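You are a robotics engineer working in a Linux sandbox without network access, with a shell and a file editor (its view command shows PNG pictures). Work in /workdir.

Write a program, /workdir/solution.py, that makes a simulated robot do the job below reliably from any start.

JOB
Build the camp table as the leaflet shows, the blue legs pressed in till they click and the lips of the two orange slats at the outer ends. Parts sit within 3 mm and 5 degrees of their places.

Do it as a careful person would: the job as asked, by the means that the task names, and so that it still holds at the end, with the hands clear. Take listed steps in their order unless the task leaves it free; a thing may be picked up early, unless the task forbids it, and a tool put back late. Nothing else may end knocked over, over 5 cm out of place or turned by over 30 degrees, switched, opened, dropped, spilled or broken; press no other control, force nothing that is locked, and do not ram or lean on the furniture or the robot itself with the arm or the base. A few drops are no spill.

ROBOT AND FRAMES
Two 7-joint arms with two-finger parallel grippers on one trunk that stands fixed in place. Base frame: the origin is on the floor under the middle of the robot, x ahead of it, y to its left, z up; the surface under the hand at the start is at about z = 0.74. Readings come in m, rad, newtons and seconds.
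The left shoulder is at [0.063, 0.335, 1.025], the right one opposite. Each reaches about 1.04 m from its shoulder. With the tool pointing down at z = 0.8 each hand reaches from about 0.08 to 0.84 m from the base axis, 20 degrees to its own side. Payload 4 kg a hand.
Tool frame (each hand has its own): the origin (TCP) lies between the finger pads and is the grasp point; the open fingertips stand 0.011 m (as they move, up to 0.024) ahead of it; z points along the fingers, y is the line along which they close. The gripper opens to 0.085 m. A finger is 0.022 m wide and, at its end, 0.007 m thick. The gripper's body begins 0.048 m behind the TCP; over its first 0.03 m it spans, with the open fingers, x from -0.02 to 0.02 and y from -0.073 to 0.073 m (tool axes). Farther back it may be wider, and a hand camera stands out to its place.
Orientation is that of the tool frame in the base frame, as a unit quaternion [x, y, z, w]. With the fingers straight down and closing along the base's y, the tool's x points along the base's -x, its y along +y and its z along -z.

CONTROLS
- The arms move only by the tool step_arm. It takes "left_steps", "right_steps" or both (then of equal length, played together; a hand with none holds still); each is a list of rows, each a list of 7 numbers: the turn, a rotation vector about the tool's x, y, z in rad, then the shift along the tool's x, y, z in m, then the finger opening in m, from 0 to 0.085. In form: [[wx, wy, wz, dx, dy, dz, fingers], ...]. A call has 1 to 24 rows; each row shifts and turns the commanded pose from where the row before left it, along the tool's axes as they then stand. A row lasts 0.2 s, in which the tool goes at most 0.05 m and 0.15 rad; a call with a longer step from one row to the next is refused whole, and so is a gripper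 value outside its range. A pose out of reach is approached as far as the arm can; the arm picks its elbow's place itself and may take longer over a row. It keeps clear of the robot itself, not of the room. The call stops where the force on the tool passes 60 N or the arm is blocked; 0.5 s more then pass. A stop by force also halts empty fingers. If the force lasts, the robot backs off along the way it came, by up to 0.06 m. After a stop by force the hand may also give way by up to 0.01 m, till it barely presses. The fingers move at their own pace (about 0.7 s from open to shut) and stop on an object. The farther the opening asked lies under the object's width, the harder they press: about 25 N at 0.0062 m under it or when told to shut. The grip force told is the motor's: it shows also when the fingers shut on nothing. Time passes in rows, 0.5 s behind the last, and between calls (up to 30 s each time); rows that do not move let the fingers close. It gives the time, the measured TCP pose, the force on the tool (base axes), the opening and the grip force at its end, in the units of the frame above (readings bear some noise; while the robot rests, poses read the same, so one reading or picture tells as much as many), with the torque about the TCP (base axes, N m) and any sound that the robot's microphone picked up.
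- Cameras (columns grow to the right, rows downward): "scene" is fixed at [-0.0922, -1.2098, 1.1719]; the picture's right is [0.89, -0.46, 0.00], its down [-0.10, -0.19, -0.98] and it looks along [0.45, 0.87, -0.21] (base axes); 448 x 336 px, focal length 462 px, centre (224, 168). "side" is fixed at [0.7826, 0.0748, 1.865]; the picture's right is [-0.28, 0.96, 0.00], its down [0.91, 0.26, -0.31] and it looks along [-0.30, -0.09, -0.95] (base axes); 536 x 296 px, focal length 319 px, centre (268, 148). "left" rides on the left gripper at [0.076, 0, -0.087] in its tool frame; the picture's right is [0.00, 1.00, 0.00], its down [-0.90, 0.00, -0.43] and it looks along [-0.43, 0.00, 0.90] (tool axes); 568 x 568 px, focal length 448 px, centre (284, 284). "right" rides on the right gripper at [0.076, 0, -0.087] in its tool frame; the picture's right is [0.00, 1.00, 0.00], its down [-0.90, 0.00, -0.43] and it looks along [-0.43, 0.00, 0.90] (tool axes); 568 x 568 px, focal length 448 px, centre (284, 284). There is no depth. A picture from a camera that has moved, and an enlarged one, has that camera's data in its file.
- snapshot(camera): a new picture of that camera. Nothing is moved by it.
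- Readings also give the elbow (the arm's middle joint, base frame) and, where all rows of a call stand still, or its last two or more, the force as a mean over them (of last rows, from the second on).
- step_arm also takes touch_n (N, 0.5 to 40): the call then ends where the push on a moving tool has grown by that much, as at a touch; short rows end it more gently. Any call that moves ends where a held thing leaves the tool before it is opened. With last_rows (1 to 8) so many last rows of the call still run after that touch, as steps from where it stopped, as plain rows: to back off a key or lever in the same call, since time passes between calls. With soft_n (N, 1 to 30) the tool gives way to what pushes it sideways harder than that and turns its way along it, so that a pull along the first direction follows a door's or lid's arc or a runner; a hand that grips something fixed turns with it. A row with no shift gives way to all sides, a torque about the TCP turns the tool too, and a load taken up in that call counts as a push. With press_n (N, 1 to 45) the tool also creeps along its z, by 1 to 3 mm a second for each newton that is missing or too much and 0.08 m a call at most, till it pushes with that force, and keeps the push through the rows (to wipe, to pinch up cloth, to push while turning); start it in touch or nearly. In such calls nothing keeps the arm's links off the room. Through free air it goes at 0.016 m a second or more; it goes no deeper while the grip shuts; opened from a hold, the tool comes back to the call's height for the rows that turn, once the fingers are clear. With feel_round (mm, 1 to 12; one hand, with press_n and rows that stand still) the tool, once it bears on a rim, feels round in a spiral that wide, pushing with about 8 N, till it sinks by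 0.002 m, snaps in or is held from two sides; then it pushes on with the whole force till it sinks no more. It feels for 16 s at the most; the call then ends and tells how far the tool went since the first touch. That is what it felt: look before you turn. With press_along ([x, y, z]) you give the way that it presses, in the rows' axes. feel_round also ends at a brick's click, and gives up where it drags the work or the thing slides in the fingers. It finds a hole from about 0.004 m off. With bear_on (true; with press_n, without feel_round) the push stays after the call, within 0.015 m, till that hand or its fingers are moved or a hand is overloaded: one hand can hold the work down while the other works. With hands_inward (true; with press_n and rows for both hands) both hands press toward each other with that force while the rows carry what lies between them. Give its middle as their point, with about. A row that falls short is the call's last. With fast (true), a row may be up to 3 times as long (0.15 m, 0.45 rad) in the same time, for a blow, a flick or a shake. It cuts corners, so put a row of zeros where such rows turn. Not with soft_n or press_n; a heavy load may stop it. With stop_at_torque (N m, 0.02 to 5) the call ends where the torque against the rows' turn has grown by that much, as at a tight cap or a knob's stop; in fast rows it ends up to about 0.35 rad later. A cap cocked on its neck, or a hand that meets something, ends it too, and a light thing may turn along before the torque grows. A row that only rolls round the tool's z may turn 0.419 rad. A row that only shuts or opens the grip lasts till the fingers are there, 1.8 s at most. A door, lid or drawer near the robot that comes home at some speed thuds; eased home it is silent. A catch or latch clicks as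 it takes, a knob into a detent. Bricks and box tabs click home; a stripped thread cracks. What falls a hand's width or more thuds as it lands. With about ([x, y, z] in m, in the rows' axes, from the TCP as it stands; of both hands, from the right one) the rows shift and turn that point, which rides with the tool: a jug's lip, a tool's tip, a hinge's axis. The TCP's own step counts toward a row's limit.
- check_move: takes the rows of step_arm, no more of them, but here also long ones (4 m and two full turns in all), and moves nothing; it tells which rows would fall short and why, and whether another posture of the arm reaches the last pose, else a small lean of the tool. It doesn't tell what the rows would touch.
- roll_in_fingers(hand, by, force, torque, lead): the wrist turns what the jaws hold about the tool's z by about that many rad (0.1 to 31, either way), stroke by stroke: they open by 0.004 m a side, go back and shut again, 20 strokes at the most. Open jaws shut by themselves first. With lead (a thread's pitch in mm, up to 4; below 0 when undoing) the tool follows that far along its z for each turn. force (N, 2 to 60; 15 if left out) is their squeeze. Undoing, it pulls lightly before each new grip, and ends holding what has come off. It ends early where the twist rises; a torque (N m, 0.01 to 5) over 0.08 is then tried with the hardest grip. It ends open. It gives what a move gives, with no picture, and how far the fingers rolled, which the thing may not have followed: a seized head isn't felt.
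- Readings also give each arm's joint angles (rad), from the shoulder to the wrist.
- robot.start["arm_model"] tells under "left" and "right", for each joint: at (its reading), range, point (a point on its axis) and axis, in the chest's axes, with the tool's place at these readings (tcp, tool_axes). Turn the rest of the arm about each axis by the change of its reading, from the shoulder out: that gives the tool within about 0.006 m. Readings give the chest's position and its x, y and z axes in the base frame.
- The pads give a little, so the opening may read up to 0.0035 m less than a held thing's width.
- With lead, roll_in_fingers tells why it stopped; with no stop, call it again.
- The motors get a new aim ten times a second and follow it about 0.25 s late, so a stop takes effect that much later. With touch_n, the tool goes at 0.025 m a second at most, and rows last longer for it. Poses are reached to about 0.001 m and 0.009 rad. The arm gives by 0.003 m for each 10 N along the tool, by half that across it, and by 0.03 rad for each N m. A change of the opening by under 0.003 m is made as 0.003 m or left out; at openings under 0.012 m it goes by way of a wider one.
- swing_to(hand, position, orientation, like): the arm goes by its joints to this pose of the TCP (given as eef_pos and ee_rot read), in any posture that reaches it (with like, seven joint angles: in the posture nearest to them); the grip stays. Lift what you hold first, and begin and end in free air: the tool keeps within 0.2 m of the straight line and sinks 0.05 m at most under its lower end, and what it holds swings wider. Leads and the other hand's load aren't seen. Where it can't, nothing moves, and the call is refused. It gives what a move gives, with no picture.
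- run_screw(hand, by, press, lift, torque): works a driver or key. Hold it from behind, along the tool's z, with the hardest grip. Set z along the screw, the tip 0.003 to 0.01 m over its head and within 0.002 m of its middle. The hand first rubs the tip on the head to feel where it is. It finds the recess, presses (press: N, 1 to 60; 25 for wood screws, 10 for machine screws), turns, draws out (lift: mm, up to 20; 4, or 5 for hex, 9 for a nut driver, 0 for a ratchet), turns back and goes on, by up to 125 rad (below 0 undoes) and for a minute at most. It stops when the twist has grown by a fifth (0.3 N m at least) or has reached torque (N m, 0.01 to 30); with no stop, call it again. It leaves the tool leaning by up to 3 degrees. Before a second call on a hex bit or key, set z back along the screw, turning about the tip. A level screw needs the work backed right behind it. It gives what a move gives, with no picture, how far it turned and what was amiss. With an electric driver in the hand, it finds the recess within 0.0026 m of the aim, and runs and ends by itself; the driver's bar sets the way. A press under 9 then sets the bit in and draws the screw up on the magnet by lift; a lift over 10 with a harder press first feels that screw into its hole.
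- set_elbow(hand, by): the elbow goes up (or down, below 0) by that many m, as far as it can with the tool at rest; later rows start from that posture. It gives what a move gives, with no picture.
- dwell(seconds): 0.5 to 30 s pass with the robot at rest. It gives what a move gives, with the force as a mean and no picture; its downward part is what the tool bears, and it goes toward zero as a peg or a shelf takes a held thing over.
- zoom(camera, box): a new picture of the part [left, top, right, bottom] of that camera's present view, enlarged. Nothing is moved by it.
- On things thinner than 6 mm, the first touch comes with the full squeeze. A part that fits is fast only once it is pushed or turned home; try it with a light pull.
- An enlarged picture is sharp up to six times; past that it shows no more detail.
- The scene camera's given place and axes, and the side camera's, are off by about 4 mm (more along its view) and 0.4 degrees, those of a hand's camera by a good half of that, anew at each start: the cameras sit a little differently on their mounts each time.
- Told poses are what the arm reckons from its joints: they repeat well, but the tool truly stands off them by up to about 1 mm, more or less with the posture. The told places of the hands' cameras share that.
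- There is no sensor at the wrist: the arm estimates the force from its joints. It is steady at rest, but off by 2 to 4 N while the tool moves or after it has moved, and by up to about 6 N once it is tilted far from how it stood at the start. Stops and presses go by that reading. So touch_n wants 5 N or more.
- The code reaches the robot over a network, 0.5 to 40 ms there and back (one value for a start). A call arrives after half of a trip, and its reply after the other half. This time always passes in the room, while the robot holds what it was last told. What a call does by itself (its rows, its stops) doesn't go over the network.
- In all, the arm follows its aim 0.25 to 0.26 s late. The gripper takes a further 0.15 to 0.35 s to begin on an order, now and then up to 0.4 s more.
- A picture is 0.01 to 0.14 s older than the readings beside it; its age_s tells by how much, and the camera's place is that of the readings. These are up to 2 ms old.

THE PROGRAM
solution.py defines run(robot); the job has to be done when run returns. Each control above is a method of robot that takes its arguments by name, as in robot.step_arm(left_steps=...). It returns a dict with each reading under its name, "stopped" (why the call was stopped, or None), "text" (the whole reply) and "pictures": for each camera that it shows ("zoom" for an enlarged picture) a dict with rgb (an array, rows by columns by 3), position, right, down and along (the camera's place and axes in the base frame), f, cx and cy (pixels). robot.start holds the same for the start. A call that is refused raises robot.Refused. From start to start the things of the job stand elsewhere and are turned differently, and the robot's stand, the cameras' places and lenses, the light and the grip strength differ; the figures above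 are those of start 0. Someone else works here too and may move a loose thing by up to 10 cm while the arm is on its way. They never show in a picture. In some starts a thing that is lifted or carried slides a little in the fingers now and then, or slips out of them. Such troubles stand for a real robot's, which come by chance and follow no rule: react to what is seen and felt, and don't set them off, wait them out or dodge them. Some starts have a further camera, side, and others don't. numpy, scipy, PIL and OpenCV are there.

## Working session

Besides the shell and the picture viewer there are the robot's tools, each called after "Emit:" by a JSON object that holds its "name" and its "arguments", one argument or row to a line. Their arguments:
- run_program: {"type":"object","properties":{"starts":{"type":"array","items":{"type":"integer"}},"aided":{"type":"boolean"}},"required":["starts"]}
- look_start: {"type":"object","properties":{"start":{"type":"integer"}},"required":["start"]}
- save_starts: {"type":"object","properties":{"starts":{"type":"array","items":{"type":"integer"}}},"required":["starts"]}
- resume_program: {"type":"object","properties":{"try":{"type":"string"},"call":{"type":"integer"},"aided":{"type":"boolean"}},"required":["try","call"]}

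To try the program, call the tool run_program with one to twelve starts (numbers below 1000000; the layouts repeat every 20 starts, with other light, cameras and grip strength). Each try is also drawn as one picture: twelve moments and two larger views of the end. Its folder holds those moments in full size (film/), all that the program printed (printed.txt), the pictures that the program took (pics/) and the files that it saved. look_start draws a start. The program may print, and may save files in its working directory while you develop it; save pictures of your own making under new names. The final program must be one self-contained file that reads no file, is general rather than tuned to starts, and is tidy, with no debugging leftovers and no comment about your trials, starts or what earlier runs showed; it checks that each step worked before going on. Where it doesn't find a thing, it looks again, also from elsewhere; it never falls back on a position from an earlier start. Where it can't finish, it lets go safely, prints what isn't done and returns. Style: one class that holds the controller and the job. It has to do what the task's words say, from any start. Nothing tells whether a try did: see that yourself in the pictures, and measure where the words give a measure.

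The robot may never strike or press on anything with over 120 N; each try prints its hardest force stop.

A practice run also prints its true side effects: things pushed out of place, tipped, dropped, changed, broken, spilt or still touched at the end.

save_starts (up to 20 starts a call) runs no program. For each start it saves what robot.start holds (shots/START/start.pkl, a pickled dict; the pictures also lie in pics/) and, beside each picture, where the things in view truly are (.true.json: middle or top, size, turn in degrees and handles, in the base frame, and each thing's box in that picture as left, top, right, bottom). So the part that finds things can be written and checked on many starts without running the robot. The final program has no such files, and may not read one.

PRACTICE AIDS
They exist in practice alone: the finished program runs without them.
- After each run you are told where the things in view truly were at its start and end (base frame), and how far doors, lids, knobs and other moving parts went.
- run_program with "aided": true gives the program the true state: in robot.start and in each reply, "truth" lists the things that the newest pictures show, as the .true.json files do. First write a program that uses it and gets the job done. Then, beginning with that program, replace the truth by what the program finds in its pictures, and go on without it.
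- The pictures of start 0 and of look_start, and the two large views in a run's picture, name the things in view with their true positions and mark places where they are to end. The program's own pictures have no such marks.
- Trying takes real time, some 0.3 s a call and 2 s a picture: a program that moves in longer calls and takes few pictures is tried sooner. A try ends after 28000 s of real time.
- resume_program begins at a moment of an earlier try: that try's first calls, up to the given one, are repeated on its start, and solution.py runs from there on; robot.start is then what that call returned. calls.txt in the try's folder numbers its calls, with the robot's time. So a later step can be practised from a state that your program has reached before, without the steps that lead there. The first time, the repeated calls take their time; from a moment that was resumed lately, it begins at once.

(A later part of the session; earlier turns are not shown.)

```bash
cd /workdir && cat src/a_geometry.py src/c_plan.py
```

```text
"""Builds the camp table with two arms, guided by the two hand cameras.

Every part is a small 3-D model whose edges are fitted to the pictures. Poses
are 4 x 4 matrices in the base frame; lengths are in metres.
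"""
import itertools
from contextlib import suppress
from functools import lru_cache
from types import SimpleNamespace

import cv2
import numpy as np
from scipy import ndimage
from scipy.spatial import ConvexHull
from scipy.spatial.transform import Rotation

HANDS = ("left", "right")
SLATS = ("bamboo", "orange")
SPINE, SKIDS, RAILS = ("spine", 0), [("skid", 1), ("skid", -1)], [("rail", -1), ("rail", 1)]
UP = np.array([0.0, 0.0, 1.0])
DEG = np.pi / 180
MM = 0.001

# Measures of the kit.
SKID_AT = 0.105          # skid from the spine's middle
SOCKET_AT = 0.070        # socket from the skid's middle
PEG_PITCH = 0.042
LEG_FOOT = -0.008        # a clicked leg's foot over the skid's axis
RAIL_OVER_FOOT = 0.089   # a seated rail's axis over the leg's foot
SLAT_OVER_RAIL = 0.015
MAT_THICKNESS = 0.015
RACK_HEIGHT = 0.008      # a stored slat's underside over the mat
CUP_HEIGHT = 0.010       # a stored leg's foot over the mat

# How far off its place a part is lined up, and the two strokes that bring it in.
STROKES = {"skid": (0.028, 0.013, 0.017), "leg": (0.026, 0.012, 0.014),
           "rail": (0.023, 0.013, 0.010), "slat": (0.018, 0.0102, 0.0)}


# ---------------------------------------------------------------- poses

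def first(items):
    return items[0]


def shift(x=0.0, y=0.0, z=0.0):
    pose = np.eye(4)
    pose[:3, 3] = x, y, z
    return pose


def turn(axis, angle):
    pose = np.eye(4)
    pose[:3, :3] = Rotation.from_euler(axis, angle).as_matrix()
    return pose


def nudge(delta):
    """The pose of a shift and a rotation vector."""
    pose = shift(*delta[:3])
    pose[:3, :3] = Rotation.from_rotvec(delta[3:]).as_matrix()
    return pose


def inverse(pose):
    return np.linalg.inv(pose)


def apply(pose, points):
    return points @ pose[:3, :3].T + pose[:3, 3]


def moved(pose, offset):
    return shift(*offset) @ pose


def unit(vectors):
    return vectors / (np.linalg.norm(vectors, axis=-1, keepdims=True) + 1e-12)


def wrap(angle, period=2 * np.pi):
    return (angle + period / 2) % period - period / 2


def heading(pose):
    return np.arctan2(pose[1, 0], pose[0, 0])


def distance(a, b):
    return np.linalg.norm(a[:3, 3] - b[:3, 3])


def angle_between(a, b):
    return Rotation.from_matrix(a[:3, :3].T @ b[:3, :3]).magnitude()


def level(pose):
    """The upright frame with the same place and heading."""
    return shift(*pose[:3, 3]) @ turn("z", heading(pose))


def pointing_down(place, yaw, lean=0.0):
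    """A tool pose with its camera toward yaw, the fingers leaning that way."""
    return shift(*place) @ turn("z", yaw) @ turn("y", -lean) @ turn("x", np.pi)


# ---------------------------------------------------------------- shapes

def block(x, y, z, paint="plain"):
    """A box, from its (low, high) ranges or half sizes."""
    spans = [np.sort(s) if np.ndim(s) else (-s, s) for s in (x, y, z)]
    corners = np.array(list(itertools.product(*spans))) * MM
    edges = [(a, b) for a, b in itertools.combinations(corners, 2) if np.sum(a != b) == 1]
    return SimpleNamespace(corners=corners, edges=edges, rings=[], cones=[], paint=paint)


def post(x, z, radii, paint="plain"):
    """An upright cylinder or cone."""
    rings = [np.array([x, height, radius]) * MM for height, radius in zip(z, radii)]
    corners = np.vstack([ring_points(ring, 12)[0] for ring in rings])
    return SimpleNamespace(corners=corners, edges=[], rings=rings, cones=[rings], paint=paint)


def hull(corners, edges=()):
    corners = np.array(corners, float) * MM
    return SimpleNamespace(corners=corners, edges=[corners[list(e)] for e in edges],
                           rings=[], cones=[], paint="plain")


def ring_points(ring, count):
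    x, z, radius = ring
    a = (np.arange(count) + 0.5) * 2 * np.pi / count
    zero = np.zeros(count)
    return (np.c_[x + radius * np.cos(a), radius * np.sin(a), zero + z],
            np.c_[-np.sin(a), np.cos(a), zero])


def line_points(a, b, spacing=1.5 * MM, most=40):
    count = int(np.clip(np.linalg.norm(b - a) / spacing, 3, most))
    along = (np.arange(count)[:, None] + 0.5) / count
    return a + along * (b - a), np.tile(unit(b - a), (count, 1))


def skin_points(surface, spacing):
    """Points spread over a convex hull's triangles."""
    points = []
    for a, b, c in surface.points[surface.simplices]:
        n = int(max(np.linalg.norm(d) for d in (a - b, b - c, c - a)) / spacing) + 1
        points += [(i * a + j * b + (n - i - j) * c) / n
                   for i in range(n + 1) for j in range(n + 1 - i)]
    points = np.array(points)
    return points[np.unique(np.round(points / (0.6 * spacing)), axis=0, return_index=True)[1]]


def make_shape(solids, rims=(), lines=(), spacing=5 * MM):
    """Joins convex solids, the rims of round holes and further lines into a model."""
    hulls = [ConvexHull(s.corners) for s in solids]
    rings = [r for s in solids for r in s.rings] + [np.array(r) * MM for r in rims]
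    edges = [e for s in solids for e in s.edges] + [np.array(e) * MM for e in lines]
    samples = [line_points(a, b) for a, b in edges]
    samples += [ring_points(r, int(np.clip(r[2] / (0.25 * MM), 10, 32))) for r in rings]
    samples = samples or [(np.zeros((0, 3)), np.zeros((0, 3)))]
    skins = [skin_points(h, spacing) for h in hulls]
    corners = np.vstack([s.corners for s in solids])
    return SimpleNamespace(
        planes=[np.unique(np.round(h.equations, 6), axis=0) for h in hulls],
        points=np.vstack([p for p, _ in samples]), tangents=np.vstack([t for _, t in samples]),
        cones=[c for s in solids for c in s.cones], corners=corners,
        solids=[s.corners for s in solids],
        skin=np.vstack(skins + [corners]), radius=np.linalg.norm(corners, axis=1).max(),
        paint=np.concatenate([[s.paint] * len(k) for s, k in zip(solids, skins)]))


def spine_shape():
    solids = [block(24.6, 21.6, 11.6)]
    for side in (-1, 1):
        solids += [block((side * 24.6, side * 94), 8.8, 8.8),
                   block((side * 94, side * 114.5), 6, 6)]
    return make_shape(solids)


def skid_shape():
    solids, rims, mouth = [block(14, 11, 12)], [], []
    for side in (-1, 1):
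        solids += [block((side * 14, side * 62), 8.8, (-11.8, 9.8)),
                   post(side * 70, (-12, 12), (12, 12))]
        rims.append((side * 70, 12, 8.5))
        square = [(x, side * 11, z) for x, z in ((-7.5, -7.5), (7.5, -7.5), (7.5, 7.5), (-7.5, 7.5))]
        mouth += [(square[i - 1], square[i]) for i in range(4)]
    return make_shape(solids, rims, mouth)


def leg_shape():
    return make_shape([post(0, (0, 74), (7, 7), "blue"), post(0, (74, 80), (7.5, 7.5)),
                       post(0, (80, 92), (5, 5)), post(0, (92, 97), (5, 2.8))])


def rail_shape():
    solids = [block(146, 9, 9)]
    for x in range(-126, 127, 42):
        solids += [post(x, (9, 16.5), (4.1, 4.1)), post(x, (16.5, 21), (4.1, 2.2))]
    return make_shape(solids, [(x, z, 5.4) for x in (-105, 105) for z in (-9, 9)])


def slat_shape(lip):
    solids = [block(95, 19, 6, "warm")] + [block(95, (14, 19), (6, 15), "warm")] * lip
    return make_shape(solids, [(x, z, 4.6) for x in (-70, 70) for z in (-6, 6)])


def fingertip(opening):
    """How far the fingertips stand ahead of the TCP."""
    return np.sqrt(0.05715 ** 2 - (opening / 2 - 0.0049) ** 2) - 0.0327


def pads(opening_mm):
    """The two pads with their rounded ends, and those of their edges that show well."""
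    h, t = opening_mm / 2, fingertip(opening_mm * MM) / MM
    w, r, rear, end = 10.9, 4.9, t - 37.5, t - 0.2
    corner = [(w - r + r * np.cos(a), end - r + r * np.sin(a)) for a in (0, 0.6, 1.1, np.pi / 2)]
    section = [(side * x, z) for side in (-1, 1) for x, z in [(w, rear)] + corner]
    solids, lines = [], []
    for side in (-1, 1):
        face, rubber, back = side * h, side * (h + 1.5), side * (h + 6.6)
        solids.append(hull([(x, y, z) for x, z in section for y in (face, back)]))
        lines += [((x, y, rear), (x, y, end - r))
                  for x, y in ((-w, face), (w, face), (w, rubber), (w, back))]
        lines += [((r - w, face, end), (w - r, face, end)), ((-w, face, rear), (w, face, rear))]
        lines += [((x, face, z), (x, back, z)) for x, z in ((w, rear), corner[1])]
    return solids, lines


def fingers(opening_mm):
    h, t = opening_mm / 2, fingertip(opening_mm * MM) / MM
    sections = [(11, [(h + 6, t - 4), (h + 13.2, t - 7), (h + 13.2, t - 24), (h + 6, t - 24)]),
                (11, [(h + 6, t - 24), (h + 13.2, t - 24), (h + 20, t - 40), (h + 6, t - 40)]),
                (14, [(h, t - 37), (h + 19, t - 32), (h + 30, t - 47), (h + 2, t - 66)]),
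                (20, [(h + 1, t - 52), (h + 26, t - 42), (62 + h / 4, -70), (62 + h / 4, -97),
                      (min(h + 1, 20), -97)])]
    return pads(opening_mm)[0] + [
        hull([(x, side * y, z) for x in (-half_width, half_width) for y, z in section])
        for side in (-1, 1) for half_width, section in sections]


def pads_shape(opening_mm):
    solids, lines = pads(opening_mm)
    return make_shape(solids, lines=lines)


@lru_cache(maxsize=None)
def fingers_shape(opening_mm):
    return make_shape(fingers(opening_mm), spacing=50 * MM)


@lru_cache(maxsize=None)
def hand_shape(opening_mm):
    """The gripper with its camera and wrist, in the tool's frame."""
    return make_shape(fingers(opening_mm) + [
        block(20, 40, (-100, -48)), block((-55, 40), 38, (-125, -85)),
        block((40, 98), 14, (-122, -85)), block((-40, 78), 46, (-180, -125)),
        block(44, 44, (-310, -180))], spacing=7 * MM)


SHAPES = {"spine": spine_shape(), "skid": skid_shape(), "leg": leg_shape(), "rail": rail_shape(),
          "bamboo": slat_shape(lip=False), "orange": slat_shape(lip=True)}
LEG_TOP = make_shape([post(0, (72, 97), (9, 7))], spacing=40 * MM)
MOUTHS = make_shape([hull(block(82, 12, 12).corners / MM)], [(-70, 12, 8.5), (70, 12, 8.5)], spacing=40 * MM)
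LEAFLET = make_shape(
    [hull([(x, y, z) for y in (-210, 210) for x, z in ((0, 4), (150, 266), (192, 0))],
          [(0, 1), (3, 4), (0, 3), (1, 4)])], spacing=40 * MM)
RACK = make_shape([block(53, 24, (0, 8))], spacing=40 * MM)
CUP = make_shape([block(28, 22, (0, 10)), post(0, (10, 28), (12, 12))], spacing=40 * MM)
SITE = make_shape([block(148, 82, (-12, 125))], spacing=20 * MM)


def body(shape, pose):
    return SimpleNamespace(shape=shape, pose=pose)


def new_part(kind, pose):
    return SimpleNamespace(kind=kind, shape=SHAPES[kind], pose=pose, pressed=False)


def skin_of(thing):
    return apply(thing.pose, thing.shape.skin)


def stands(part):
    return part.kind == "leg" and part.pose[2, 2] > 0.8


def among(thing, things):
    return any(thing is other for other in things)


def solids_of(thing):
    """The planes of a body's convex solids, and where each solid's planes begin."""
    groups = thing.shape.planes
    return np.vstack(groups) @ inverse(thing.pose), np.cumsum([0] + [len(g) for g in groups[:-1]])


def gap(points, solids):
    """A lower bound of the distance from the points to the solids."""
    planes, starts = solids
    depth = points @ planes[:, :3].T + planes[:, 3]
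    return np.maximum.reduceat(depth, starts, axis=1).min()


def clearance(points, things, beyond=0.04):
    """How far the points stay from the things, told up to a limit."""
    least = beyond
    for thing in things:
        local, corners = apply(inverse(thing.pose), points), thing.shape.corners
        near = ((local > corners.min(axis=0) - least) & (local < corners.max(axis=0) + least)).all(axis=1)
        if near.any():
            least = min(least, gap(points[near], solids_of(thing)))
        if least <= 0:
            break
    return least


def hidden(points, eye, solids):
    """Which points the solids hide from the eye."""
    planes, starts = solids
    here = points @ planes[:, :3].T + planes[:, 3] + 0.3 * MM
    there = planes[:, :3] @ eye + planes[:, 3] + 0.3 * MM
    cross = here / (here - there + 1e-12)
    enter = np.where(here > 0, np.where(there > 0, 2.0, cross), 0.0)
    leave = np.where((here <= 0) & (there > 0), cross, 1.0)
    return (np.maximum.reduceat(enter, starts, axis=1)
            < np.minimum.reduceat(leave, starts, axis=1)).any(axis=1)


# ---------------------------------------------------------------- reach and grasps

UPPER_ARM, FOREARM, WRIST_TO_TCP = 0.421, 0.314, 0.3095
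NEAREST, FARTHEST = 0.262, 0.722     # from shoulder to wrist
HALF_TURN = turn("z", np.pi)
QUARTER_ROLLS = [turn("x", quarters * np.pi / 2) for quarters in (1, 2, 3)]
# The turns of a part that are easily taken for one another.
RIVALS = {"orange": [HALF_TURN], "spine": QUARTER_ROLLS[:1], "skid": QUARTER_ROLLS[::2], "rail": QUARTER_ROLLS}


def wrist(tool):
    return tool[:3, 3] - WRIST_TO_TCP * tool[:3, 2]


def strain(shoulder, tool):
    """How awkward a tool pose is for an arm with its elbow up; infinite out of reach."""
    to_wrist = wrist(tool) - shoulder
    span = np.linalg.norm(to_wrist)
    if not NEAREST <= span <= FARTHEST + 0.006 or to_wrist[0] < 0.1:
        return np.inf
    out = to_wrist / span
    ahead = (span ** 2 + FOREARM ** 2 - UPPER_ARM ** 2) / (2 * span * FOREARM)
    forearm = ahead * out - np.sqrt(1 - ahead ** 2) * unit(UP - out[2] * out)
    bend = np.arccos(forearm @ tool[:3, 2])
    roll = abs(np.arctan2(forearm @ tool[:3, 1], forearm @ tool[:3, 0]))
    if not 0.25 < bend < 1.95 or roll > 2.98:
        return np.inf
    return (0.2 * roll + 3 * ramp(roll, 2.4, 3.0) + 2 * ramp(span, 0.68, 0.73)
            + 2 * ramp(span, 0.29, 0.25) + 2 * ramp(bend, 0.5, 0.25))


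def within_reach(shoulder, tool):
    """The pose, shifted level toward or away from the shoulder as far as the arm needs."""
    to_wrist = wrist(tool) - shoulder
    flat = np.hypot(*to_wrist[:2])
    limits = np.sqrt(np.maximum(np.array([NEAREST + 0.01, FARTHEST]) ** 2 - to_wrist[2] ** 2, 0.02))
    return moved(tool, (*(to_wrist[:2] * (np.clip(flat, *limits) / flat - 1)), 0))


def between(shoulder, start, goal, step, turn_step=0.13):
    """Poses from start to goal; the hand turns the way that keeps the wrist off its stop."""
    def split(tool):
        axis = np.cross(tool[:3, 2], UP)
        swing = unit(axis) * np.arctan2(np.linalg.norm(axis), -tool[2, 2])
        upright = nudge([0, 0, 0, *-swing]) @ tool
        bearing = np.arctan2(*(wrist(tool) - shoulder)[1::-1])
        return np.r_[tool[:3, 3], swing, bearing + wrap(heading(upright) - bearing)]

    a, b = split(start), split(goal)
    if angle_between(start, goal) < 0.3:
        b[6] = a[6] + wrap(b[6] - a[6])
    change = b - a
    count = int(max(np.linalg.norm(change[:3]) / step,
                    (np.linalg.norm(change[3:6]) + abs(change[6])) / turn_step)) + 1
    poses = []
    for c in a + change * np.arange(1, count + 1)[:, None] / count:
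        poses.append(shift(*c[:3]) @ nudge([0, 0, 0, *c[3:6]]) @ pointing_down((0, 0, 0), c[6]))
    return poses


def grasp(tool, width, cost, spare=0.020, askew=np.eye(4)):
    """A way to hold a part, in the part's frame.

    The hand comes to the approach pose with that opening; a part met askew
    rolls square to the pads as they shut, and the tool pose is how it is then held.
    """
    return SimpleNamespace(tool=tool, approach=askew @ tool, width=width, opening=width + spare, cost=cost)


def bar_grasps(frame, places, leans, rolls=(0,), spares=(20, 8)):
    """Grasps across a bar along the frame's x; places are (x, width, depth under the axis, cost)."""
    found = []
    for (x, width, depth, cost), lean, yaw in itertools.product(places, leans, (0, np.pi)):
        tip, angle = fingertip(width * MM), lean * DEG
        lowest = (tip - 5.1 * MM) * np.cos(angle) + 6 * MM * abs(np.sin(angle)) + 4.9 * MM
        tool = pointing_down((-(tip - 8 * MM) * np.sin(angle), 0, lowest - depth * MM), 0, angle)
        tool = frame @ shift(x * MM) @ turn("z", yaw) @ tool
        found += [grasp(tool, width * MM, cost + abs(lean) / 25 + abs(roll) / 5 + 16 / spare - 0.8,
                        spare * MM, frame @ turn("x", roll * DEG) @ inverse(frame))
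                  for roll in rolls for spare in spares]
    return found


def side_toward(direction):
    """How many quarter turns about a part's long axis lead from its top to that direction."""
    return int(np.round(np.arctan2(-direction[1], direction[2]) / (np.pi / 2))) % 4


def wrong_side(kind, direction):
    """Tells if that direction, in a part's axes, is not one that may be up in the table."""
    return kind != "leg" and side_toward(direction) not in ((0, 2) if kind in ("spine", "bamboo") else (0,))


@lru_cache(maxsize=None)
def grasps_from(kind, quarters, cramped=False):
    """The grasps of a long part from the side that is up after so many quarter turns."""
    sideways, leans = quarters % 2, (0, -15, 15, -30, 30, -42, 42)
    if kind == "spine":
        places = [(0, 24 if sideways else 44, 8, 0)] + [(x, 18, 7, 1.5) for x in (-60, -42, 42, 60)]
    elif kind == "skid":
        places = [(x, 22 if sideways else 18, 8, abs(x) / 40) for x in (-42, -32, 32, 42)]
    elif kind == "rail":
        places = [(x, 18, 6.5, (x / 50) ** 2) for x in range(-84, 85, 21) if x % 42 or not sideways]
    elif sideways:
        places = [(x, 12, 0, abs(x) / 40) for x in (-40, 0, 40)]
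    else:
        places, leans = [(x, 38, 1, abs(x) / 20) for x in (-40, -20, 0, 20, 40)], (0, -12, 12)
    frame = turn("x", quarters * np.pi / 2)
    if not cramped:
        return bar_grasps(frame, places, leans)
    if kind not in SLATS:
        places += [(x, width, depth - 9, cost + 4.5) for x, width, depth, cost in places]
    return bar_grasps(frame, places, leans, (0, -5, 5, -11, 11), (20, 8, 4.5))


@lru_cache(maxsize=None)
def leg_grasps(standing):
    if standing:
        return [grasp(pointing_down((0, 0, 0.059), yaw * DEG, lean * DEG), 0.014, abs(lean) / 15)
                for yaw in range(0, 360, 30) for lean in (0, -12, 12, -24, 24, 36)]
    frame, spares = turn("y", -np.pi / 2), (20, 8, 4.5)
    steep = bar_grasps(frame, [(55, 14, 4.5, 0), (45, 14, 4.5, 0.5)], (-55, -45, -37, 37, 45, 55), spares=spares)
    places = [(x, 14, depth, abs(x - 40) / 20 + (4.5 - depth) / 2) for x in (10, 25, 40, 55) for depth in (4.5, 2)]
    return [g for g in steep if g.tool[2, 2] < 0] + bar_grasps(frame, places, (0, -20, 20), spares=spares)


def grasps_of(part, cramped=False):
    if part.kind == "leg":
        return leg_grasps(stands(part))
    return grasps_from(part.kind, side_toward(part.pose[2]), cramped)


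def alike(kind):
    """The turns of a part that leave it looking the same."""
    if kind == "leg":
        return [turn("z", yaw * DEG) for yaw in range(0, 360, 30)]
    if kind == "orange":
        return [np.eye(4)]
    rolls = (0, np.pi) if kind in ("spine", "bamboo") else (0,)
    return [turn("x", roll) @ flip for roll in rolls for flip in (np.eye(4), HALF_TURN)]


def ways_to_lie(kind):
    """A part's turns in which it can lie along x."""
    if kind == "leg":
        return [flip @ shift(-0.037) @ turn("y", np.pi / 2) for flip in (np.eye(4), HALF_TURN)]
    rolls = {"spine": (0, 1), "bamboo": (0, 1), "skid": (0, 1, 3)}.get(kind, (0, 1, 2, 3))
    flips = (np.eye(4), HALF_TURN) if kind == "orange" else (np.eye(4),)
    return [flip @ turn("x", roll * np.pi / 2) for roll in rolls for flip in flips]


def spanning(a, b):
    """The upright frame midway between two points, its x from a to b."""
    return shift(*(a + b) / 2) @ turn("z", np.arctan2(*(b - a)[1::-1]))


def misfit(kind, pose, goal):
    """A part's shift from its goal in the goal's axes, and its turn from it."""
    offset = (inverse(goal) @ pose)[:3, 3]
    if kind == "leg":
        return offset, np.arccos(min(1.0, pose[:3, 2] @ goal[:3, 2]))
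    return offset, min(angle_between(pose @ same, goal) for same in alike(kind))


def parents(key):
    """The slots whose parts carry the part of this slot."""
    kind, index = key
    if kind == "spine":
        return []
    if kind == "skid":
        return [("spine", 0)]
    if kind == "leg":
        return [("skid", index[0])]
    if kind == "rail":
        return [("leg", (side, index)) for side in (-1, 1)]
    return [("rail", -1), ("rail", 1)]
```

```bash
cd /workdir && cat src/b_vision.py
```

```text
# ---------------------------------------------------------------- pictures

def blurred(image, sigma):
    return cv2.GaussianBlur(image, (0, 0), sigma)


def camera_pose(picture):
    pose = shift(*picture["position"])
    axes = np.array([picture[k] for k in ("right", "down", "along")], float).T
    pose[:3, :3] = Rotation.from_matrix(axes).as_matrix()
    return pose


def ramp(values, low, high):
    return np.clip((values - low) / (high - low), 0, 1)


def find_edges(rgb):
    """The colour gradients, their noise floor, and the sharp edges as doubled angles."""
    smooth = blurred(rgb, 0.8)
    gx, gy = (cv2.Sobel(smooth, cv2.CV_32F, dx, 1 - dx, scale=1 / 8) for dx in (1, 0))
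    cos, sin = (gx * gx - gy * gy).mean(axis=2), (2 * gx * gy).mean(axis=2)
    slope = np.hypot(cos, sin) ** 0.5
    floor = 1.5 * np.median(slope) + 0.012 * blurred(rgb.mean(axis=2), 3) + 0.05
    ridge = np.maximum(slope - blurred(slope, 2.5), 0)
    strength = ridge ** 2 / (ridge ** 2 + floor ** 2) / (slope ** 2 + 1e-6)
    return gx, gy, floor, np.dstack([cos * strength, sin * strength])


def find_paints(rgb):
    """How well each pixel suits each colour, with the mat taken as the white balance."""
    red, green, blue = np.moveaxis(np.log(blurred(rgb, 1.0) + 4), 2, 0)
    warmth, tint = red - blue, green - (red + blue) / 2
    mat = (warmth > -0.35) & (warmth < 0.08) & (tint > 0.05)
    glare = ramp(red, np.log(239), np.log(256))
    if mat.mean() > 0.03:
        warmth -= (1 - glare) * np.clip(np.median(warmth[mat]) + 0.10, -0.10, 0.10)
        tint -= (1 - glare) * np.clip(np.median(tint[mat]) - 0.10, -0.04, 0.04)
    warm, cold = ramp(warmth + 0.04 * glare, 0.08, 0.20), ramp(warmth, -0.15, -0.32)
    greenish = ramp(tint, 0.025, 0.065)
    orange = ramp(tint / np.maximum(warmth, 0.1), 0.14, 0.05)
    white = 0.7 * ramp(green, np.log(230), np.log(250)) * glare
    return {"plain": (1 - warm) * (1 - greenish), "mat": (1 - warm) * greenish * (1 - glare),
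            "blue": cold, "warm": warm, "orange": np.maximum(warm * orange, white),
            "bamboo": np.maximum(warm * (1 - orange), white)}


def packed(image):
    """The image in fixed point, to save memory; sample() reads it."""
    return np.round(np.atleast_3d(image) * np.float32(256)).astype(np.int16)


def sample(image, pixels):
    """Bilinear values of a packed image at a two-dimensional array of pixels."""
    values = cv2.remap(image, pixels.astype(np.float32), None, cv2.INTER_LINEAR)
    return values * np.float32(1 / 256)


def make_view(picture, pose, cover):
    """Prepares a picture taken from the camera pose; cover is what rides in front of it."""
    rgb = np.asarray(picture["rgb"], np.float32)
    gx, gy, floor, edges = map(packed, find_edges(rgb))
    return SimpleNamespace(
        rgb=rgb.astype(np.uint8), pose=pose, eye=pose[:3, 3], f=picture["f"], cover=cover,
        centre=np.array([picture["cx"], picture["cy"]]) - 0.5, size=np.array(rgb.shape[1::-1]),
        gradients=(gx, gy), floor=floor, edges={0: edges},
        paints={name: packed(paint) for name, paint in find_paints(rgb).items()})


def edge_field(view, sigma):
    """Edge strength times the doubled edge angle's cosine and sine, spread by sigma."""
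    if sigma not in view.edges:
        view.edges[sigma] = packed(blurred(view.edges[0] * np.float32(max(1.0, 0.85 * sigma) / 256), sigma))
    return view.edges[sigma]


def project(view, points):
    local = (points - view.eye) @ view.pose[:3, :3]
    depth = np.maximum(local[..., 2], 1e-3)
    return local[..., :2] / depth[..., None] * view.f + view.centre, depth


def inside(view, pixels, margin=3):
    return ((pixels >= margin) & (pixels < view.size - 1 - margin)).all(axis=-1)


def edge_points(thing, eye):
    """Points and tangents of a body's edges, with the outlines of its round solids."""
    shape = thing.shape
    samples = [(shape.points, shape.tangents)]
    seen_from = apply(inverse(thing.pose), eye)
    for (x, z0, r0), (_, z1, r1) in shape.cones:
        dx, dy = seen_from[0] - x, seen_from[1]
        ratio = (r0 + (r1 - r0) * (seen_from[2] - z0) / (z1 - z0)) / (np.hypot(dx, dy) + 1e-9)
        for side in (-1, 1) if abs(ratio) < 1 else ():
            a = np.arctan2(dy, dx) + side * np.arccos(ratio)
            ends = [np.array([x + r * np.cos(a), r * np.sin(a), z]) for z, r in ((z0, r0), (z1, r1))]
            samples.append(line_points(*ends))
    return (apply(thing.pose, np.vstack([p for p, _ in samples])),
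            np.vstack([t for _, t in samples]) @ thing.pose[:3, :3].T)


def in_sight(view, points, blockers):
    pixels = project(view, points)[0]
    seen = inside(view, pixels)
    for blocker in blockers:
        corners = project(view, apply(blocker.pose, blocker.shape.corners))[0]
        behind = seen & ((pixels > corners.min(axis=0)) & (pixels < corners.max(axis=0))).all(axis=1)
        if behind.any():
            seen[behind] = ~hidden(points[behind], view.eye, solids_of(blocker))
    return seen


def trace_of(view, points, frame):
    """The points' pixels, and how these move with the points and with the frame."""
    pixels, depth = project(view, points)
    axes = view.pose[:3, :3].T
    lens = (view.f * axes[None, :2] - (pixels - view.centre)[:, :, None] * axes[2]) / depth[:, None, None]
    lever = points - frame[:3, 3]
    motion = np.stack([np.broadcast_to(a, lever.shape) for a in frame[:3, :3].T]
                      + [np.cross(a, lever) for a in frame[:3, :3].T], axis=2)
    return SimpleNamespace(view=view, pixels=pixels, lens=lens, motion=lens @ motion)


def outline(view, bodies, others, frame):
    """The trace of the bodies' visible edges, with their normals in the picture."""
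    points, tangents = map(np.vstack, zip(*(edge_points(b, view.eye) for b in bodies)))
    seen = in_sight(view, points, [*bodies, *others, *view.cover])
    seen &= np.linalg.norm(np.cross(unit(points - view.eye), tangents), axis=1) > 0.25
    trace = trace_of(view, points[seen], frame)
    trace.normals = unit(np.einsum("nij,nj->ni", trace.lens, tangents[seen]))[:, ::-1] * (1, -1)
    return trace


def blue_ends(view, leg, others, frame):
    """A trace across the two ends of a leg's blue body; its signs tell where it should be blue."""
    heights = np.r_[-22.5:23:3, 60.5:82:3] * MM
    facing = unit(apply(inverse(leg.pose), view.eye) * (1, 1, 0))
    points = apply(leg.pose, 0.007 * facing + np.outer(heights, UP))
    trace = trace_of(view, points, frame)
    trace.signs = np.where((heights > 0) & (heights < 0.074), 1, -1) * in_sight(view, points, [*others, *view.cover])
    return trace


def trial_pixels(trace, deltas):
    return trace.pixels + (deltas @ trace.motion.reshape(-1, 6).T).reshape(len(deltas), -1, 2)


def edge_agreement(trace, deltas, sigma):
    """Summed edge strength under an outline, for each trial motion."""
    field = sample(edge_field(trace.view, sigma), trial_pixels(trace, deltas))
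    nx, ny = trace.normals.T.astype(np.float32)
    return np.clip(field[..., 0] * (nx * nx - ny * ny) + field[..., 1] * (2 * nx * ny), 0, 1).sum(axis=1)


def edge_offsets(trace, reach):
    """How far along each normal the nearest clear edge lies, and how clear it is."""
    steps = np.arange(-reach - 0.5, reach + 0.6, 0.5)
    pixels = trace.pixels[:, None] + steps[:, None] * trace.normals[:, None]
    gx, gy = (sample(gradient, pixels) for gradient in trace.view.gradients)
    nx, ny = (n[:, None, None] for n in trace.normals.T)
    across = np.sqrt(((gx * nx + gy * ny) ** 2).mean(axis=2))
    along = np.sqrt(((gx * ny - gy * nx) ** 2).mean(axis=2))
    floor = 1.5 * sample(trace.view.floor, trace.pixels[:, None])
    middle, before, after = across[:, 1:-1], across[:, :-2], across[:, 2:]
    clear = np.maximum(middle - along[:, 1:-1], 0) ** 2
    clear = clear / (clear + floor ** 2) * ((middle >= before) & (middle > after))
    offset = steps[1:-1] + 0.25 * (after - before) / np.maximum(2 * middle - before - after, 1e-6)
    best = np.argmax(clear * np.exp(-0.5 * (steps[1:-1] / reach) ** 2), axis=1)
    rows = np.arange(len(best))
    return np.clip(offset[rows, best], -reach, reach), clear[rows, best]


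def fit(bodies, views, spread, frame, others=(), bare_leg=False):
    """Finds the rigid motion that lays the bodies' edges on those in the views.

    spread gives the doubt about shift (mm) and turn (degrees) along the frame's
    axes. A bare leg is also held to its blue colour. The result has the motion,
    the share of edge points that found an edge, and their number.
    """
    spread = np.maximum(spread, 1e-3) * np.repeat([MM, DEG], 3)
    prior = np.diag(spread ** -2.0)
    random = np.random.default_rng(0)

    def motion(delta):
        return frame @ nudge(delta) @ inverse(frame)

    def traces(delta):
        placed = [body(b.shape, motion(delta) @ b.pose) for b in bodies]
        found = [outline(v, placed, others, frame @ shift(*delta[:3])) for v in views]
        return [t for t in found if len(t.pixels) >= 8]

    def across(found):
        return np.vstack([np.einsum("ni,nij->nj", t.normals, t.motion) for t in found])

    best, elite = np.zeros(6), np.zeros((1, 6))
    found = traces(best)
    if not found:
        return SimpleNamespace(motion=np.eye(4), share=0.0, count=0)
    ends = [blue_ends(view, bodies[0], others, frame) for view in views if bare_leg]
    doubt = np.sqrt(np.mean((across(found) * spread) ** 2) * 6)
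    levels = [s for s in (6, 4, 2.5, 1.5) if s < 0.45 * doubt] + [1.0, 0.7]
    for index, sigma in enumerate(levels):
        slopes = across(found)
        scatter = np.linalg.inv(prior * 2 + slopes.T @ slopes / len(slopes) / (0.7 * sigma) ** 2)
        for repeat in range(2):
            if index == repeat == 0:
                trials = random.normal(size=(1500, 6)) * spread
            else:
                trials = (elite[random.integers(len(elite), size=300)]
                          + random.normal(size=(300, 6)) @ np.linalg.cholesky(scatter).T)
            trials = np.vstack([elite, trials])
            score = sum(edge_agreement(t, trials - best, sigma) for t in found) / len(slopes)
            score += 0.04 / len(views) * sum(sample(t.view.paints["blue"], trial_pixels(t, trials)) @ t.signs
                                             for t in ends)
            score -= 0.002 * ((trials / spread) ** 2).sum(axis=1)
            elite = trials[np.argsort(-score)[:max(6, 24 - 6 * index)]]
        best = elite[0]
        found = traces(best) or found
    for reach in (2.5, 2.0, 1.5):
        slopes = across(found)
        offset, clear = map(np.concatenate, zip(*(edge_offsets(t, reach) for t in found)))
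        step = np.zeros(6)
        for _ in range(4):
            weight = 0.5 * clear / (1 + ((offset - slopes @ step) / 0.7) ** 2)
            step = np.linalg.solve(prior + (slopes.T * weight) @ slopes,
                                   (slopes.T * weight) @ offset - prior @ best)
        share = np.mean(clear * np.exp(-0.5 * (offset - slopes @ step) ** 2))
        best = best + step
        found = traces(best) or found
    return SimpleNamespace(motion=motion(best), share=share, count=len(slopes))


def paint_share(part, views, others=(), paint=None):
    """The share of a part's visible surface that shows its colour, or that paint."""
    skin = part.shape.skin[:len(part.shape.paint):2]
    within = skin * (0.97, 0.7, 0.8)
    if part.kind == "leg":
        skin = skin[(skin[:, 2] > 0.025) & (skin[:, 2] < 0.07)]
        within, others = skin * (0.4, 0.4, 1), [*others, body(LEG_TOP, part.pose)]
    skin, within, values = apply(part.pose, skin), apply(part.pose, within), []
    for view in views:
        seen = in_sight(view, skin, [part]) & in_sight(view, within, [*others, *view.cover])
        if seen.any():
            pixels = project(view, within[seen])[0]
            values.append(sample(view.paints[paint or part.shape.paint[0]], pixels[:, None]).ravel())
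    return float(np.concatenate(values).mean()) if values else 0.0


# ---------------------------------------------------------------- searching

CELL = 3 * MM


def uncovered(view, blockers):
    """A mask of the pixels that neither the fingers nor the blockers take up."""
    mask = np.ones(view.size[::-1], np.uint8)
    for thing in [*view.cover, *blockers]:
        for corners in thing.shape.solids:
            pixels, depth = project(view, apply(thing.pose, corners))
            if depth.min() > 0.01:
                cv2.fillConvexPoly(mask, cv2.convexHull(np.round(pixels).astype(np.int32)), 0)
    return cv2.erode(mask, np.ones((5, 5), np.uint8))


def make_chart(views, area, height, blockers=()):
    """Paints and edges of all views, laid on the level plane at that height.

    area is (x0, x1, y0, y1); rows run along y and columns along x.
    """
    size = [int((high - low) / CELL) for low, high in (area[:2], area[2:])]
    x, y = np.meshgrid(*(low + (np.arange(2 * n) - 0.5) * CELL / 2 for low, n in zip(area[::2], size)))
    total, layers = 1e-3, {}
    for view in views:
        pixels = project(view, np.dstack([x, y, np.full_like(x, height)]))[0].astype(np.float32)
        weight = sample(packed(uncovered(view, blockers)), pixels) * inside(view, pixels)
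        rgb = cv2.remap(np.float32(view.rgb), pixels, None, cv2.INTER_LINEAR, borderMode=cv2.BORDER_REFLECT)
        cos, sin = np.moveaxis(find_edges(rgb)[3], 2, 0)
        values = {name: sample(view.paints[name], pixels) for name in ("plain", "mat", "warm")}
        for name, value in {**values, "cos": cos, "sin": sin}.items():
            layers[name] = layers.get(name, 0) + value * weight
        total = total + weight
    layers = {name: cv2.resize((layer / total).astype(np.float32), size, interpolation=cv2.INTER_AREA)
              for name, layer in layers.items()}
    return SimpleNamespace(layers=layers, origin=np.array(area[::2]))


def stencil(boxes, rings=(), around=8, contrast=1.0):
    """Sample points (mm) of a plan view: weights for the paint, and edges with directions."""
    boxes = np.array(boxes, float)
    low, high = boxes[:, ::2].min(axis=0) - around, boxes[:, 1::2].max(axis=0) + around
    grid = np.stack(np.meshgrid(*map(np.arange, low, high + 1, (2, 2))), axis=2).reshape(-1, 2)
    outside = np.maximum(boxes[:, ::2] - grid[:, None], grid[:, None] - boxes[:, 1::2]).max(axis=2).min(axis=1)
    within, beside = outside < -1, (outside > 2) & (outside <= around)
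    samples = [ring_points((x, 0, radius), 24) for x, radius in rings]
    for x0, x1, y0, y1 in boxes:
        corners = np.array([(x0, y0, 0), (x1, y0, 0), (x1, y1, 0), (x0, y1, 0)])
        samples += [line_points(corners[i - 1], corners[i], 1.0, 60) for i in range(4)]
    tangents = np.vstack([t for _, t in samples])
    return SimpleNamespace(
        area=grid * MM, weights=within / within.sum() - contrast * beside / beside.sum(),
        edge=np.vstack([p for p, _ in samples])[:, :2] * MM,
        normals=np.arctan2(tangents[:, 0], -tangents[:, 1]))


SLAT_STENCIL = stencil([(-95, 95, -19, 19)], [(-70, 4.6), (70, 4.6)], contrast=0.3)
STENCILS = {
    "spine": (stencil([(-114, -25, -9, 9), (-25, 25, -19, 19), (25, 114, -9, 9)]), "plain"),
    "skid": (stencil([(-82, 82, -10, 10)], [(-70, 8.5), (70, 8.5)], around=12), "plain"),
    "rail": (stencil([(-146, 146, -9, 9)], around=12), "plain"),
    "bamboo": (SLAT_STENCIL, "warm"), "orange": (SLAT_STENCIL, "warm"),
    "leaflet": (stencil([(0, 30, -210, 210)], around=14, contrast=1.5), "plain")}


def splat(points, weights, yaw):
    half = int(np.linalg.norm(points, axis=1).max() / CELL) + 1
    cells = np.round(points @ turn("z", yaw)[:2, :2].T / CELL).astype(int) + half
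    kernel = np.zeros((2 * half + 1, 2 * half + 1), np.float32)
    np.add.at(kernel, (cells[:, 1], cells[:, 0]), weights)
    return kernel


def peaks(score, count, least):
    rows, columns = np.nonzero((score == ndimage.maximum_filter(score, 9)) & (score > least))
    order = np.argsort(-score[rows, columns])[:count]
    return zip(rows[order], columns[order])


def match(chart, kind, count, yaws=np.arange(-90, 90, 3) * DEG):
    """The likeliest (x, y, yaw) of a lying thing of that kind."""
    shape, paint = STENCILS[kind]
    layers = [chart.layers[paint]] + [blurred(chart.layers[k], 0.7) for k in ("cos", "sin")]
    scores = []
    for yaw in yaws:
        doubled = 2 * (shape.normals + yaw)
        kernels = [splat(shape.area, shape.weights, yaw)]
        kernels += [splat(shape.edge, 4 * f(doubled) / len(doubled), yaw) for f in (np.cos, np.sin)]
        scores.append(sum(cv2.filter2D(layer, -1, kernel, borderType=cv2.BORDER_CONSTANT)
                          for layer, kernel in zip(layers, kernels)))
    best, score = np.argmax(scores, axis=0), np.max(scores, axis=0)
    return [(*(chart.origin + CELL * np.array([column, row])), yaws[best[row, column]])
            for row, column in peaks(score, count, 0.5)]


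def match_standing(views, area, foot, blockers, count):
    """The likeliest (x, y) of upright legs whose feet are at that height."""
    x, y = np.meshgrid(np.arange(*area[:2], CELL), np.arange(*area[2:], CELL))
    total, votes = 0.0, 0.5
    for view in views:
        mask = uncovered(view, blockers)
        for height in np.arange(0.03, 0.095, 0.01):
            pixels = project(view, np.dstack([x, y, np.full_like(x, foot + height)]))[0]
            shown = view.paints["plain"] // 2 + view.paints["blue"] * (height < 0.074)
            total = total + sample(shown * mask[..., None], pixels)
            votes = votes + sample(packed(mask), pixels)
    score = blurred(total / votes, 1.0)
    return [(x[cell], y[cell]) for cell in peaks(score, count, 0.45)]


def match_fallen(views, area, floor, known, count):
    """The likeliest middles and directions of the blue bodies of legs that lie or lean anywhere."""
    maps = [packed(blurred(view.paints["blue"][..., 0] * uncovered(view, known) / np.float32(256), 2.5))
            for view in views]
    masks = [packed(uncovered(view, known)) for view in views]

    def blueness(points, weigh):
        return sum(weigh(view) * (sample(blue, pixels) - 0.3 * sample(mask, pixels))
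                   for view, blue, mask in zip(views, maps, masks) for pixels in project(view, points)[:1])

    def seen_length(view):
        return np.linalg.norm(np.cross(trials[:, 3:], unit(trials[:, :3] - view.eye)), axis=1)[:, None]

    x, y = np.meshgrid(np.arange(*area[:2], CELL), np.arange(*area[2:], CELL))
    heights = np.arange(0.0, 0.15, 0.01)
    volume = np.array([blueness(np.dstack([x, y, np.full_like(x, floor + z)]), lambda _: 1 - z) for z in heights])
    random, along, found = np.random.default_rng(0), np.linspace(-0.035, 0.035, 11)[:, None], []
    for cell in peaks(volume.max(axis=0), count, 0.4):
        elite = np.array([[x[cell], y[cell], floor + heights[np.argmax(volume[:, *cell])], 0, 0, 0]])
        for scatter in (1, 0.5, 0.3, 0.2, 0.1, 0.05):
            trials = elite[random.integers(len(elite), size=1500)]
            trials += scatter * random.normal(size=trials.shape) * np.repeat([0.012, 0.7], 3)
            trials[:, 3:] = unit(trials[:, 3:])
            points = trials[:, None, :3] + along * trials[:, None, 3:]
            low = points[..., 2].min(axis=1) - floor
            score = blueness(points, seen_length).mean(axis=1) - 2 * low + 50 * np.minimum(low + 0.01, 0)
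            elite = trials[np.argsort(-score)[:int(5 + 40 * scatter)]]
        if all(np.linalg.norm(elite[0, :3] - middle) > 0.01 for middle, _ in found):
            found.append((elite[0, :3], elite[0, 3:]))
    return found


def share_within(points, thing):
    """The share of the points that lie in a body's bounding box."""
    local, corners = apply(inverse(thing.pose), points), thing.shape.corners
    return ((local > corners.min(axis=0) - 3 * MM) & (local < corners.max(axis=0) + 3 * MM)).all(axis=1).mean()


def distance_map(free):
    return cv2.distanceTransform(free.astype(np.uint8), cv2.DIST_L2, 5) * CELL
```

```bash
cd /workdir && cat lg.sh q.sh mk.sh && cat devtail.py | head -150 && ./lg.sh 019_start86 0 2000 | grep -E 'SETBACK|square_up|END|SHORT|swing_to|REFUSED' | cut -c1-260
```

```text
#!/bin/bash
# lg.sh RUN from to [grep -v pattern]
d=$(ls -d /workdir/runs/*$1* | tail -1); awk -v a=$2 -v b=$3 '$1+0>=a && $1+0<=b' $d/log.txt | grep -v '> pic' | grep -vE "${4:-zzzz}" | sed -E 's/ +/ /g; s/\[ /[/g; s/-0\.0([] |])/0\1/g; s/\.0([] |])/\1/g' | cut -c1-170
#!/bin/bash
# q.sh RUN from to [more to drop]: log without quiet moves
/workdir/lg.sh $1 $2 $3 'sfit|weight| > . [0-9]+ .*F \[ ?-?[0-4]\.[0-9]? +-?[0-4]\.[0-9]? +-?[0-4]\.[0-9]? ?\]|check_|find_parts'"${4:+|$4}" | cut -c1-130
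#!/bin/bash
cd /workdir; cat src/*.py devtail.py > solution.py; [ -n "$1" ] && echo "$1" >> solution.py; python -c "import solution"


# ---- dev only
import pickle, time, traceback
np.set_printoptions(suppress=True, linewidth=250, precision=1)
DEV = SimpleNamespace(n=0, depth=0, file=None, rec=[], t0=time.time(), b=None, quiet=0)
def log(*a):
    print('%4d %s' % (DEV.n, ' ' * DEV.depth), *a, file=DEV.file, flush=True)
def ps(p):
    r = Rotation.from_matrix(p[:3, :3]).as_euler('xyz', degrees=True)
    return '[%.1f %.1f %.1f|%.1f %.1f %.1f]' % (*p[:3, 3] * 1000, *r)
def brief(x):
    if isinstance(x, np.ndarray): return ps(x) if x.shape == (4, 4) else str(x * 1000)
    if isinstance(x, SimpleNamespace):
        if hasattr(x, 'kind'): return x.kind + ps(x.pose)
        if hasattr(x, 'way'): return 'plan(%s %.1f %s)' % (getattr(x, 'hand', 'over'), x.cost, brief(x.way))
        if hasattr(x, 'opening'): return 'way' + ps(x.tool) + '%.0f' % (x.opening * 1000)
        return '.'
    if isinstance(x, (list, tuple)):
        return '%d items' % len(x) if isinstance(x, list) else '(' + ','.join(map(brief, x)) + ')'
    return '%.4g' % x if isinstance(x, float) else str(x)
class Rec:
    def __init__(s, r):
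        s.r = r; s.start = r.start; s.Refused = r.Refused
        DEV.rec.append(('start', {}, {k: v for k, v in r.start.items() if k != 'pictures'}))
    def __getattr__(s, name):
        def f(**k):
            try: r = getattr(s.r, name)(**k)
            except s.Refused as e:
                DEV.rec.append((name, k, str(e))); log('REFUSED', name, e); raise
            DEV.n += 1
            DEV.rec.append((name, k, {a: v for a, v in r.items() if a != 'pictures'}))
            if name in ('set_elbow', 'swing_to'): log(name, np.array(r[k['hand'] + '_joint angles']).round(2).tolist(), k['hand'], np.array(r[k['hand'] + '_elbow']) * 1000)
            if name != 'set_elbow' and 'out of reach' in r.get('text', ''): log('SHORT', r['text'].split('arm can:')[1].split('\n')[0][:100])
            if name != 'snapshot':
                for h in HANDS:
                    if h + '_steps' in k or k.get('hand') == h:
                        p = shift(*r[h + '_eef_pos']); p[:3, :3] = Rotation.from_quat(r[h + '_ee_rot']).as_matrix()
                        log('>', h[0], len(k.get(h + '_steps', [])), ps(p), 'F', np.array(r[h + '_contact_force']), 'w %.1f' % (r[h + '_opening'] * 1000), 'q7 %.2f' % r[h + '_joint angles'][6], (r['stopped'] or '')[8:70], r.get('heard') or '')
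            else: log('> pic', k['camera'])
            return r
        return f
def traced(name):
    m = getattr(TableBuilder, name)
    def f(self, *a, **k):
        log(name, *map(brief, a), '' if name != 'fill' else 't=%.0f clock=%.0f' % (time.time() - DEV.t0, self.reading['clock'])); DEV.depth += 1
        try: r = m(self, *a, **k)
        except Setback as e:
            log('SETBACK', e) if not hasattr(e, 'told') else None; e.told = 1; raise
        finally: DEV.depth -= 1
        if r is not None and not isinstance(r, list): log(name, '=', brief(r))
        if name in ('explore', 'review'):
            log('   ', ' '.join(brief(p) for p in self.loose(*self.KIT)), 'missing', [k for k in self.KIT if self.missing(k)])
            log('    mat', ps(self.mat.pose), [ps(f.pose) for f in self.fixtures if f.shape is LEAFLET])
        return r
    setattr(TableBuilder, name, f)
for _n in 'explore review fill take set_down lay_aside shift_aside hand_over insert line_up feed bear_down press_home confirm square_up let_go withdraw inspect take_stock find_parts check_built check_loose finish_started regrasp'.split():
    if hasattr(TableBuilder, _n): traced(_n)
_measure = TableBuilder.measure
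def measure_(self, things, views, *a, **k):
    r = _measure(self, things, views, *a, **k)
    d = (r.poses[0] - things[0].pose)[:3, 3] * 1000
    log('fit' if not DEV.quiet else 'sfit', things[0].kind + ('+%d' % (len(things) - 1) if len(things) > 1 else ''), 'v%d' % len(views), ps(r.poses[0]), 'd', d, '%.1f' % np.degrees(angle_between(r.poses[0], things[0].pose)), 'n%d s%.2f' % (r.count, r.share), '' if r.good else 'BAD')
    if hasattr(DEV, 'hook'): DEV.hook(self, things, views, r)
    return r
TableBuilder.measure = measure_
_weigh = TableBuilder.weigh
def weigh_(self, *a):
    DEV.quiet = 1; w = _weigh(self, *a); DEV.quiet = 0
    if w: log('weight %.0f' % w, brief(a[0]))
    return w
TableBuilder.weigh = weigh_
def run(robot, name='log.txt'):
    DEV.file = open(name, 'w')
    try:
        DEV.b = TableBuilder(Rec(robot)); DEV.b.build()
    except Exception:
        log(traceback.format_exc().replace('\n', '\n%d ' % DEV.n)); print(traceback.format_exc()[-600:])
    finally:
        log('END t=%.0f' % (time.time() - DEV.t0))
        if name == 'log.txt': pickle.dump(DEV.rec, open('rec.pkl', 'wb'))
 1 swing_to [-0.17, 0.12, -0.18, 1.56, 0.02, 1.46, -0.01] right [108. -343.9 1443.2]
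 2 swing_to [-0.13, 0.12, -0.13, 1.56, 0.01, 1.47, 0.01] left [107. 342. 1443.1]
 72 SETBACK the skid left the left hand
 129 SHORT row 2 (row 2: joint 6 at its end (1 is at the shoulder); short by 0.012 m and 0 rad)
 131 SHORT row 1 (row 1: joint 6 at its end (1 is at the shoulder); short by 0.006 m and 0.017 rad)
 133 SHORT row 1 (row 1: joint 6 at its end (1 is at the shoulder); short by 0.003 m and 0.017 rad)
 175 SHORT row 1 (row 1: the arm would meet the robot's body; short by 0.009 m and 0 rad)
 177 SHORT row 1 (row 1: the arm would meet the robot's body; short by 0.008 m and 0 rad)
 179 SHORT row 1 (row 1: the arm would meet the robot's body; short by 0.008 m and 0 rad)
 180 SETBACK the right hand did not get through
 182 SHORT row 1 (row 1: the arm would meet the robot's body; short by 0.006 m and 0 rad)
 225 swing_to [-0.73, 0.12, -0.18, 1.65, 0.02, 1.37, 0.25] right [94. -367. 1443.]
 338 square_up 
 410 square_up 
 602 SETBACK the bamboo does not sit in its place
 704 SETBACK the bamboo does not sit in its place
 730 SETBACK the bamboo can't be taken where it lies
 742 SETBACK the bamboo can't be taken where it lies
 928 END t=889
```

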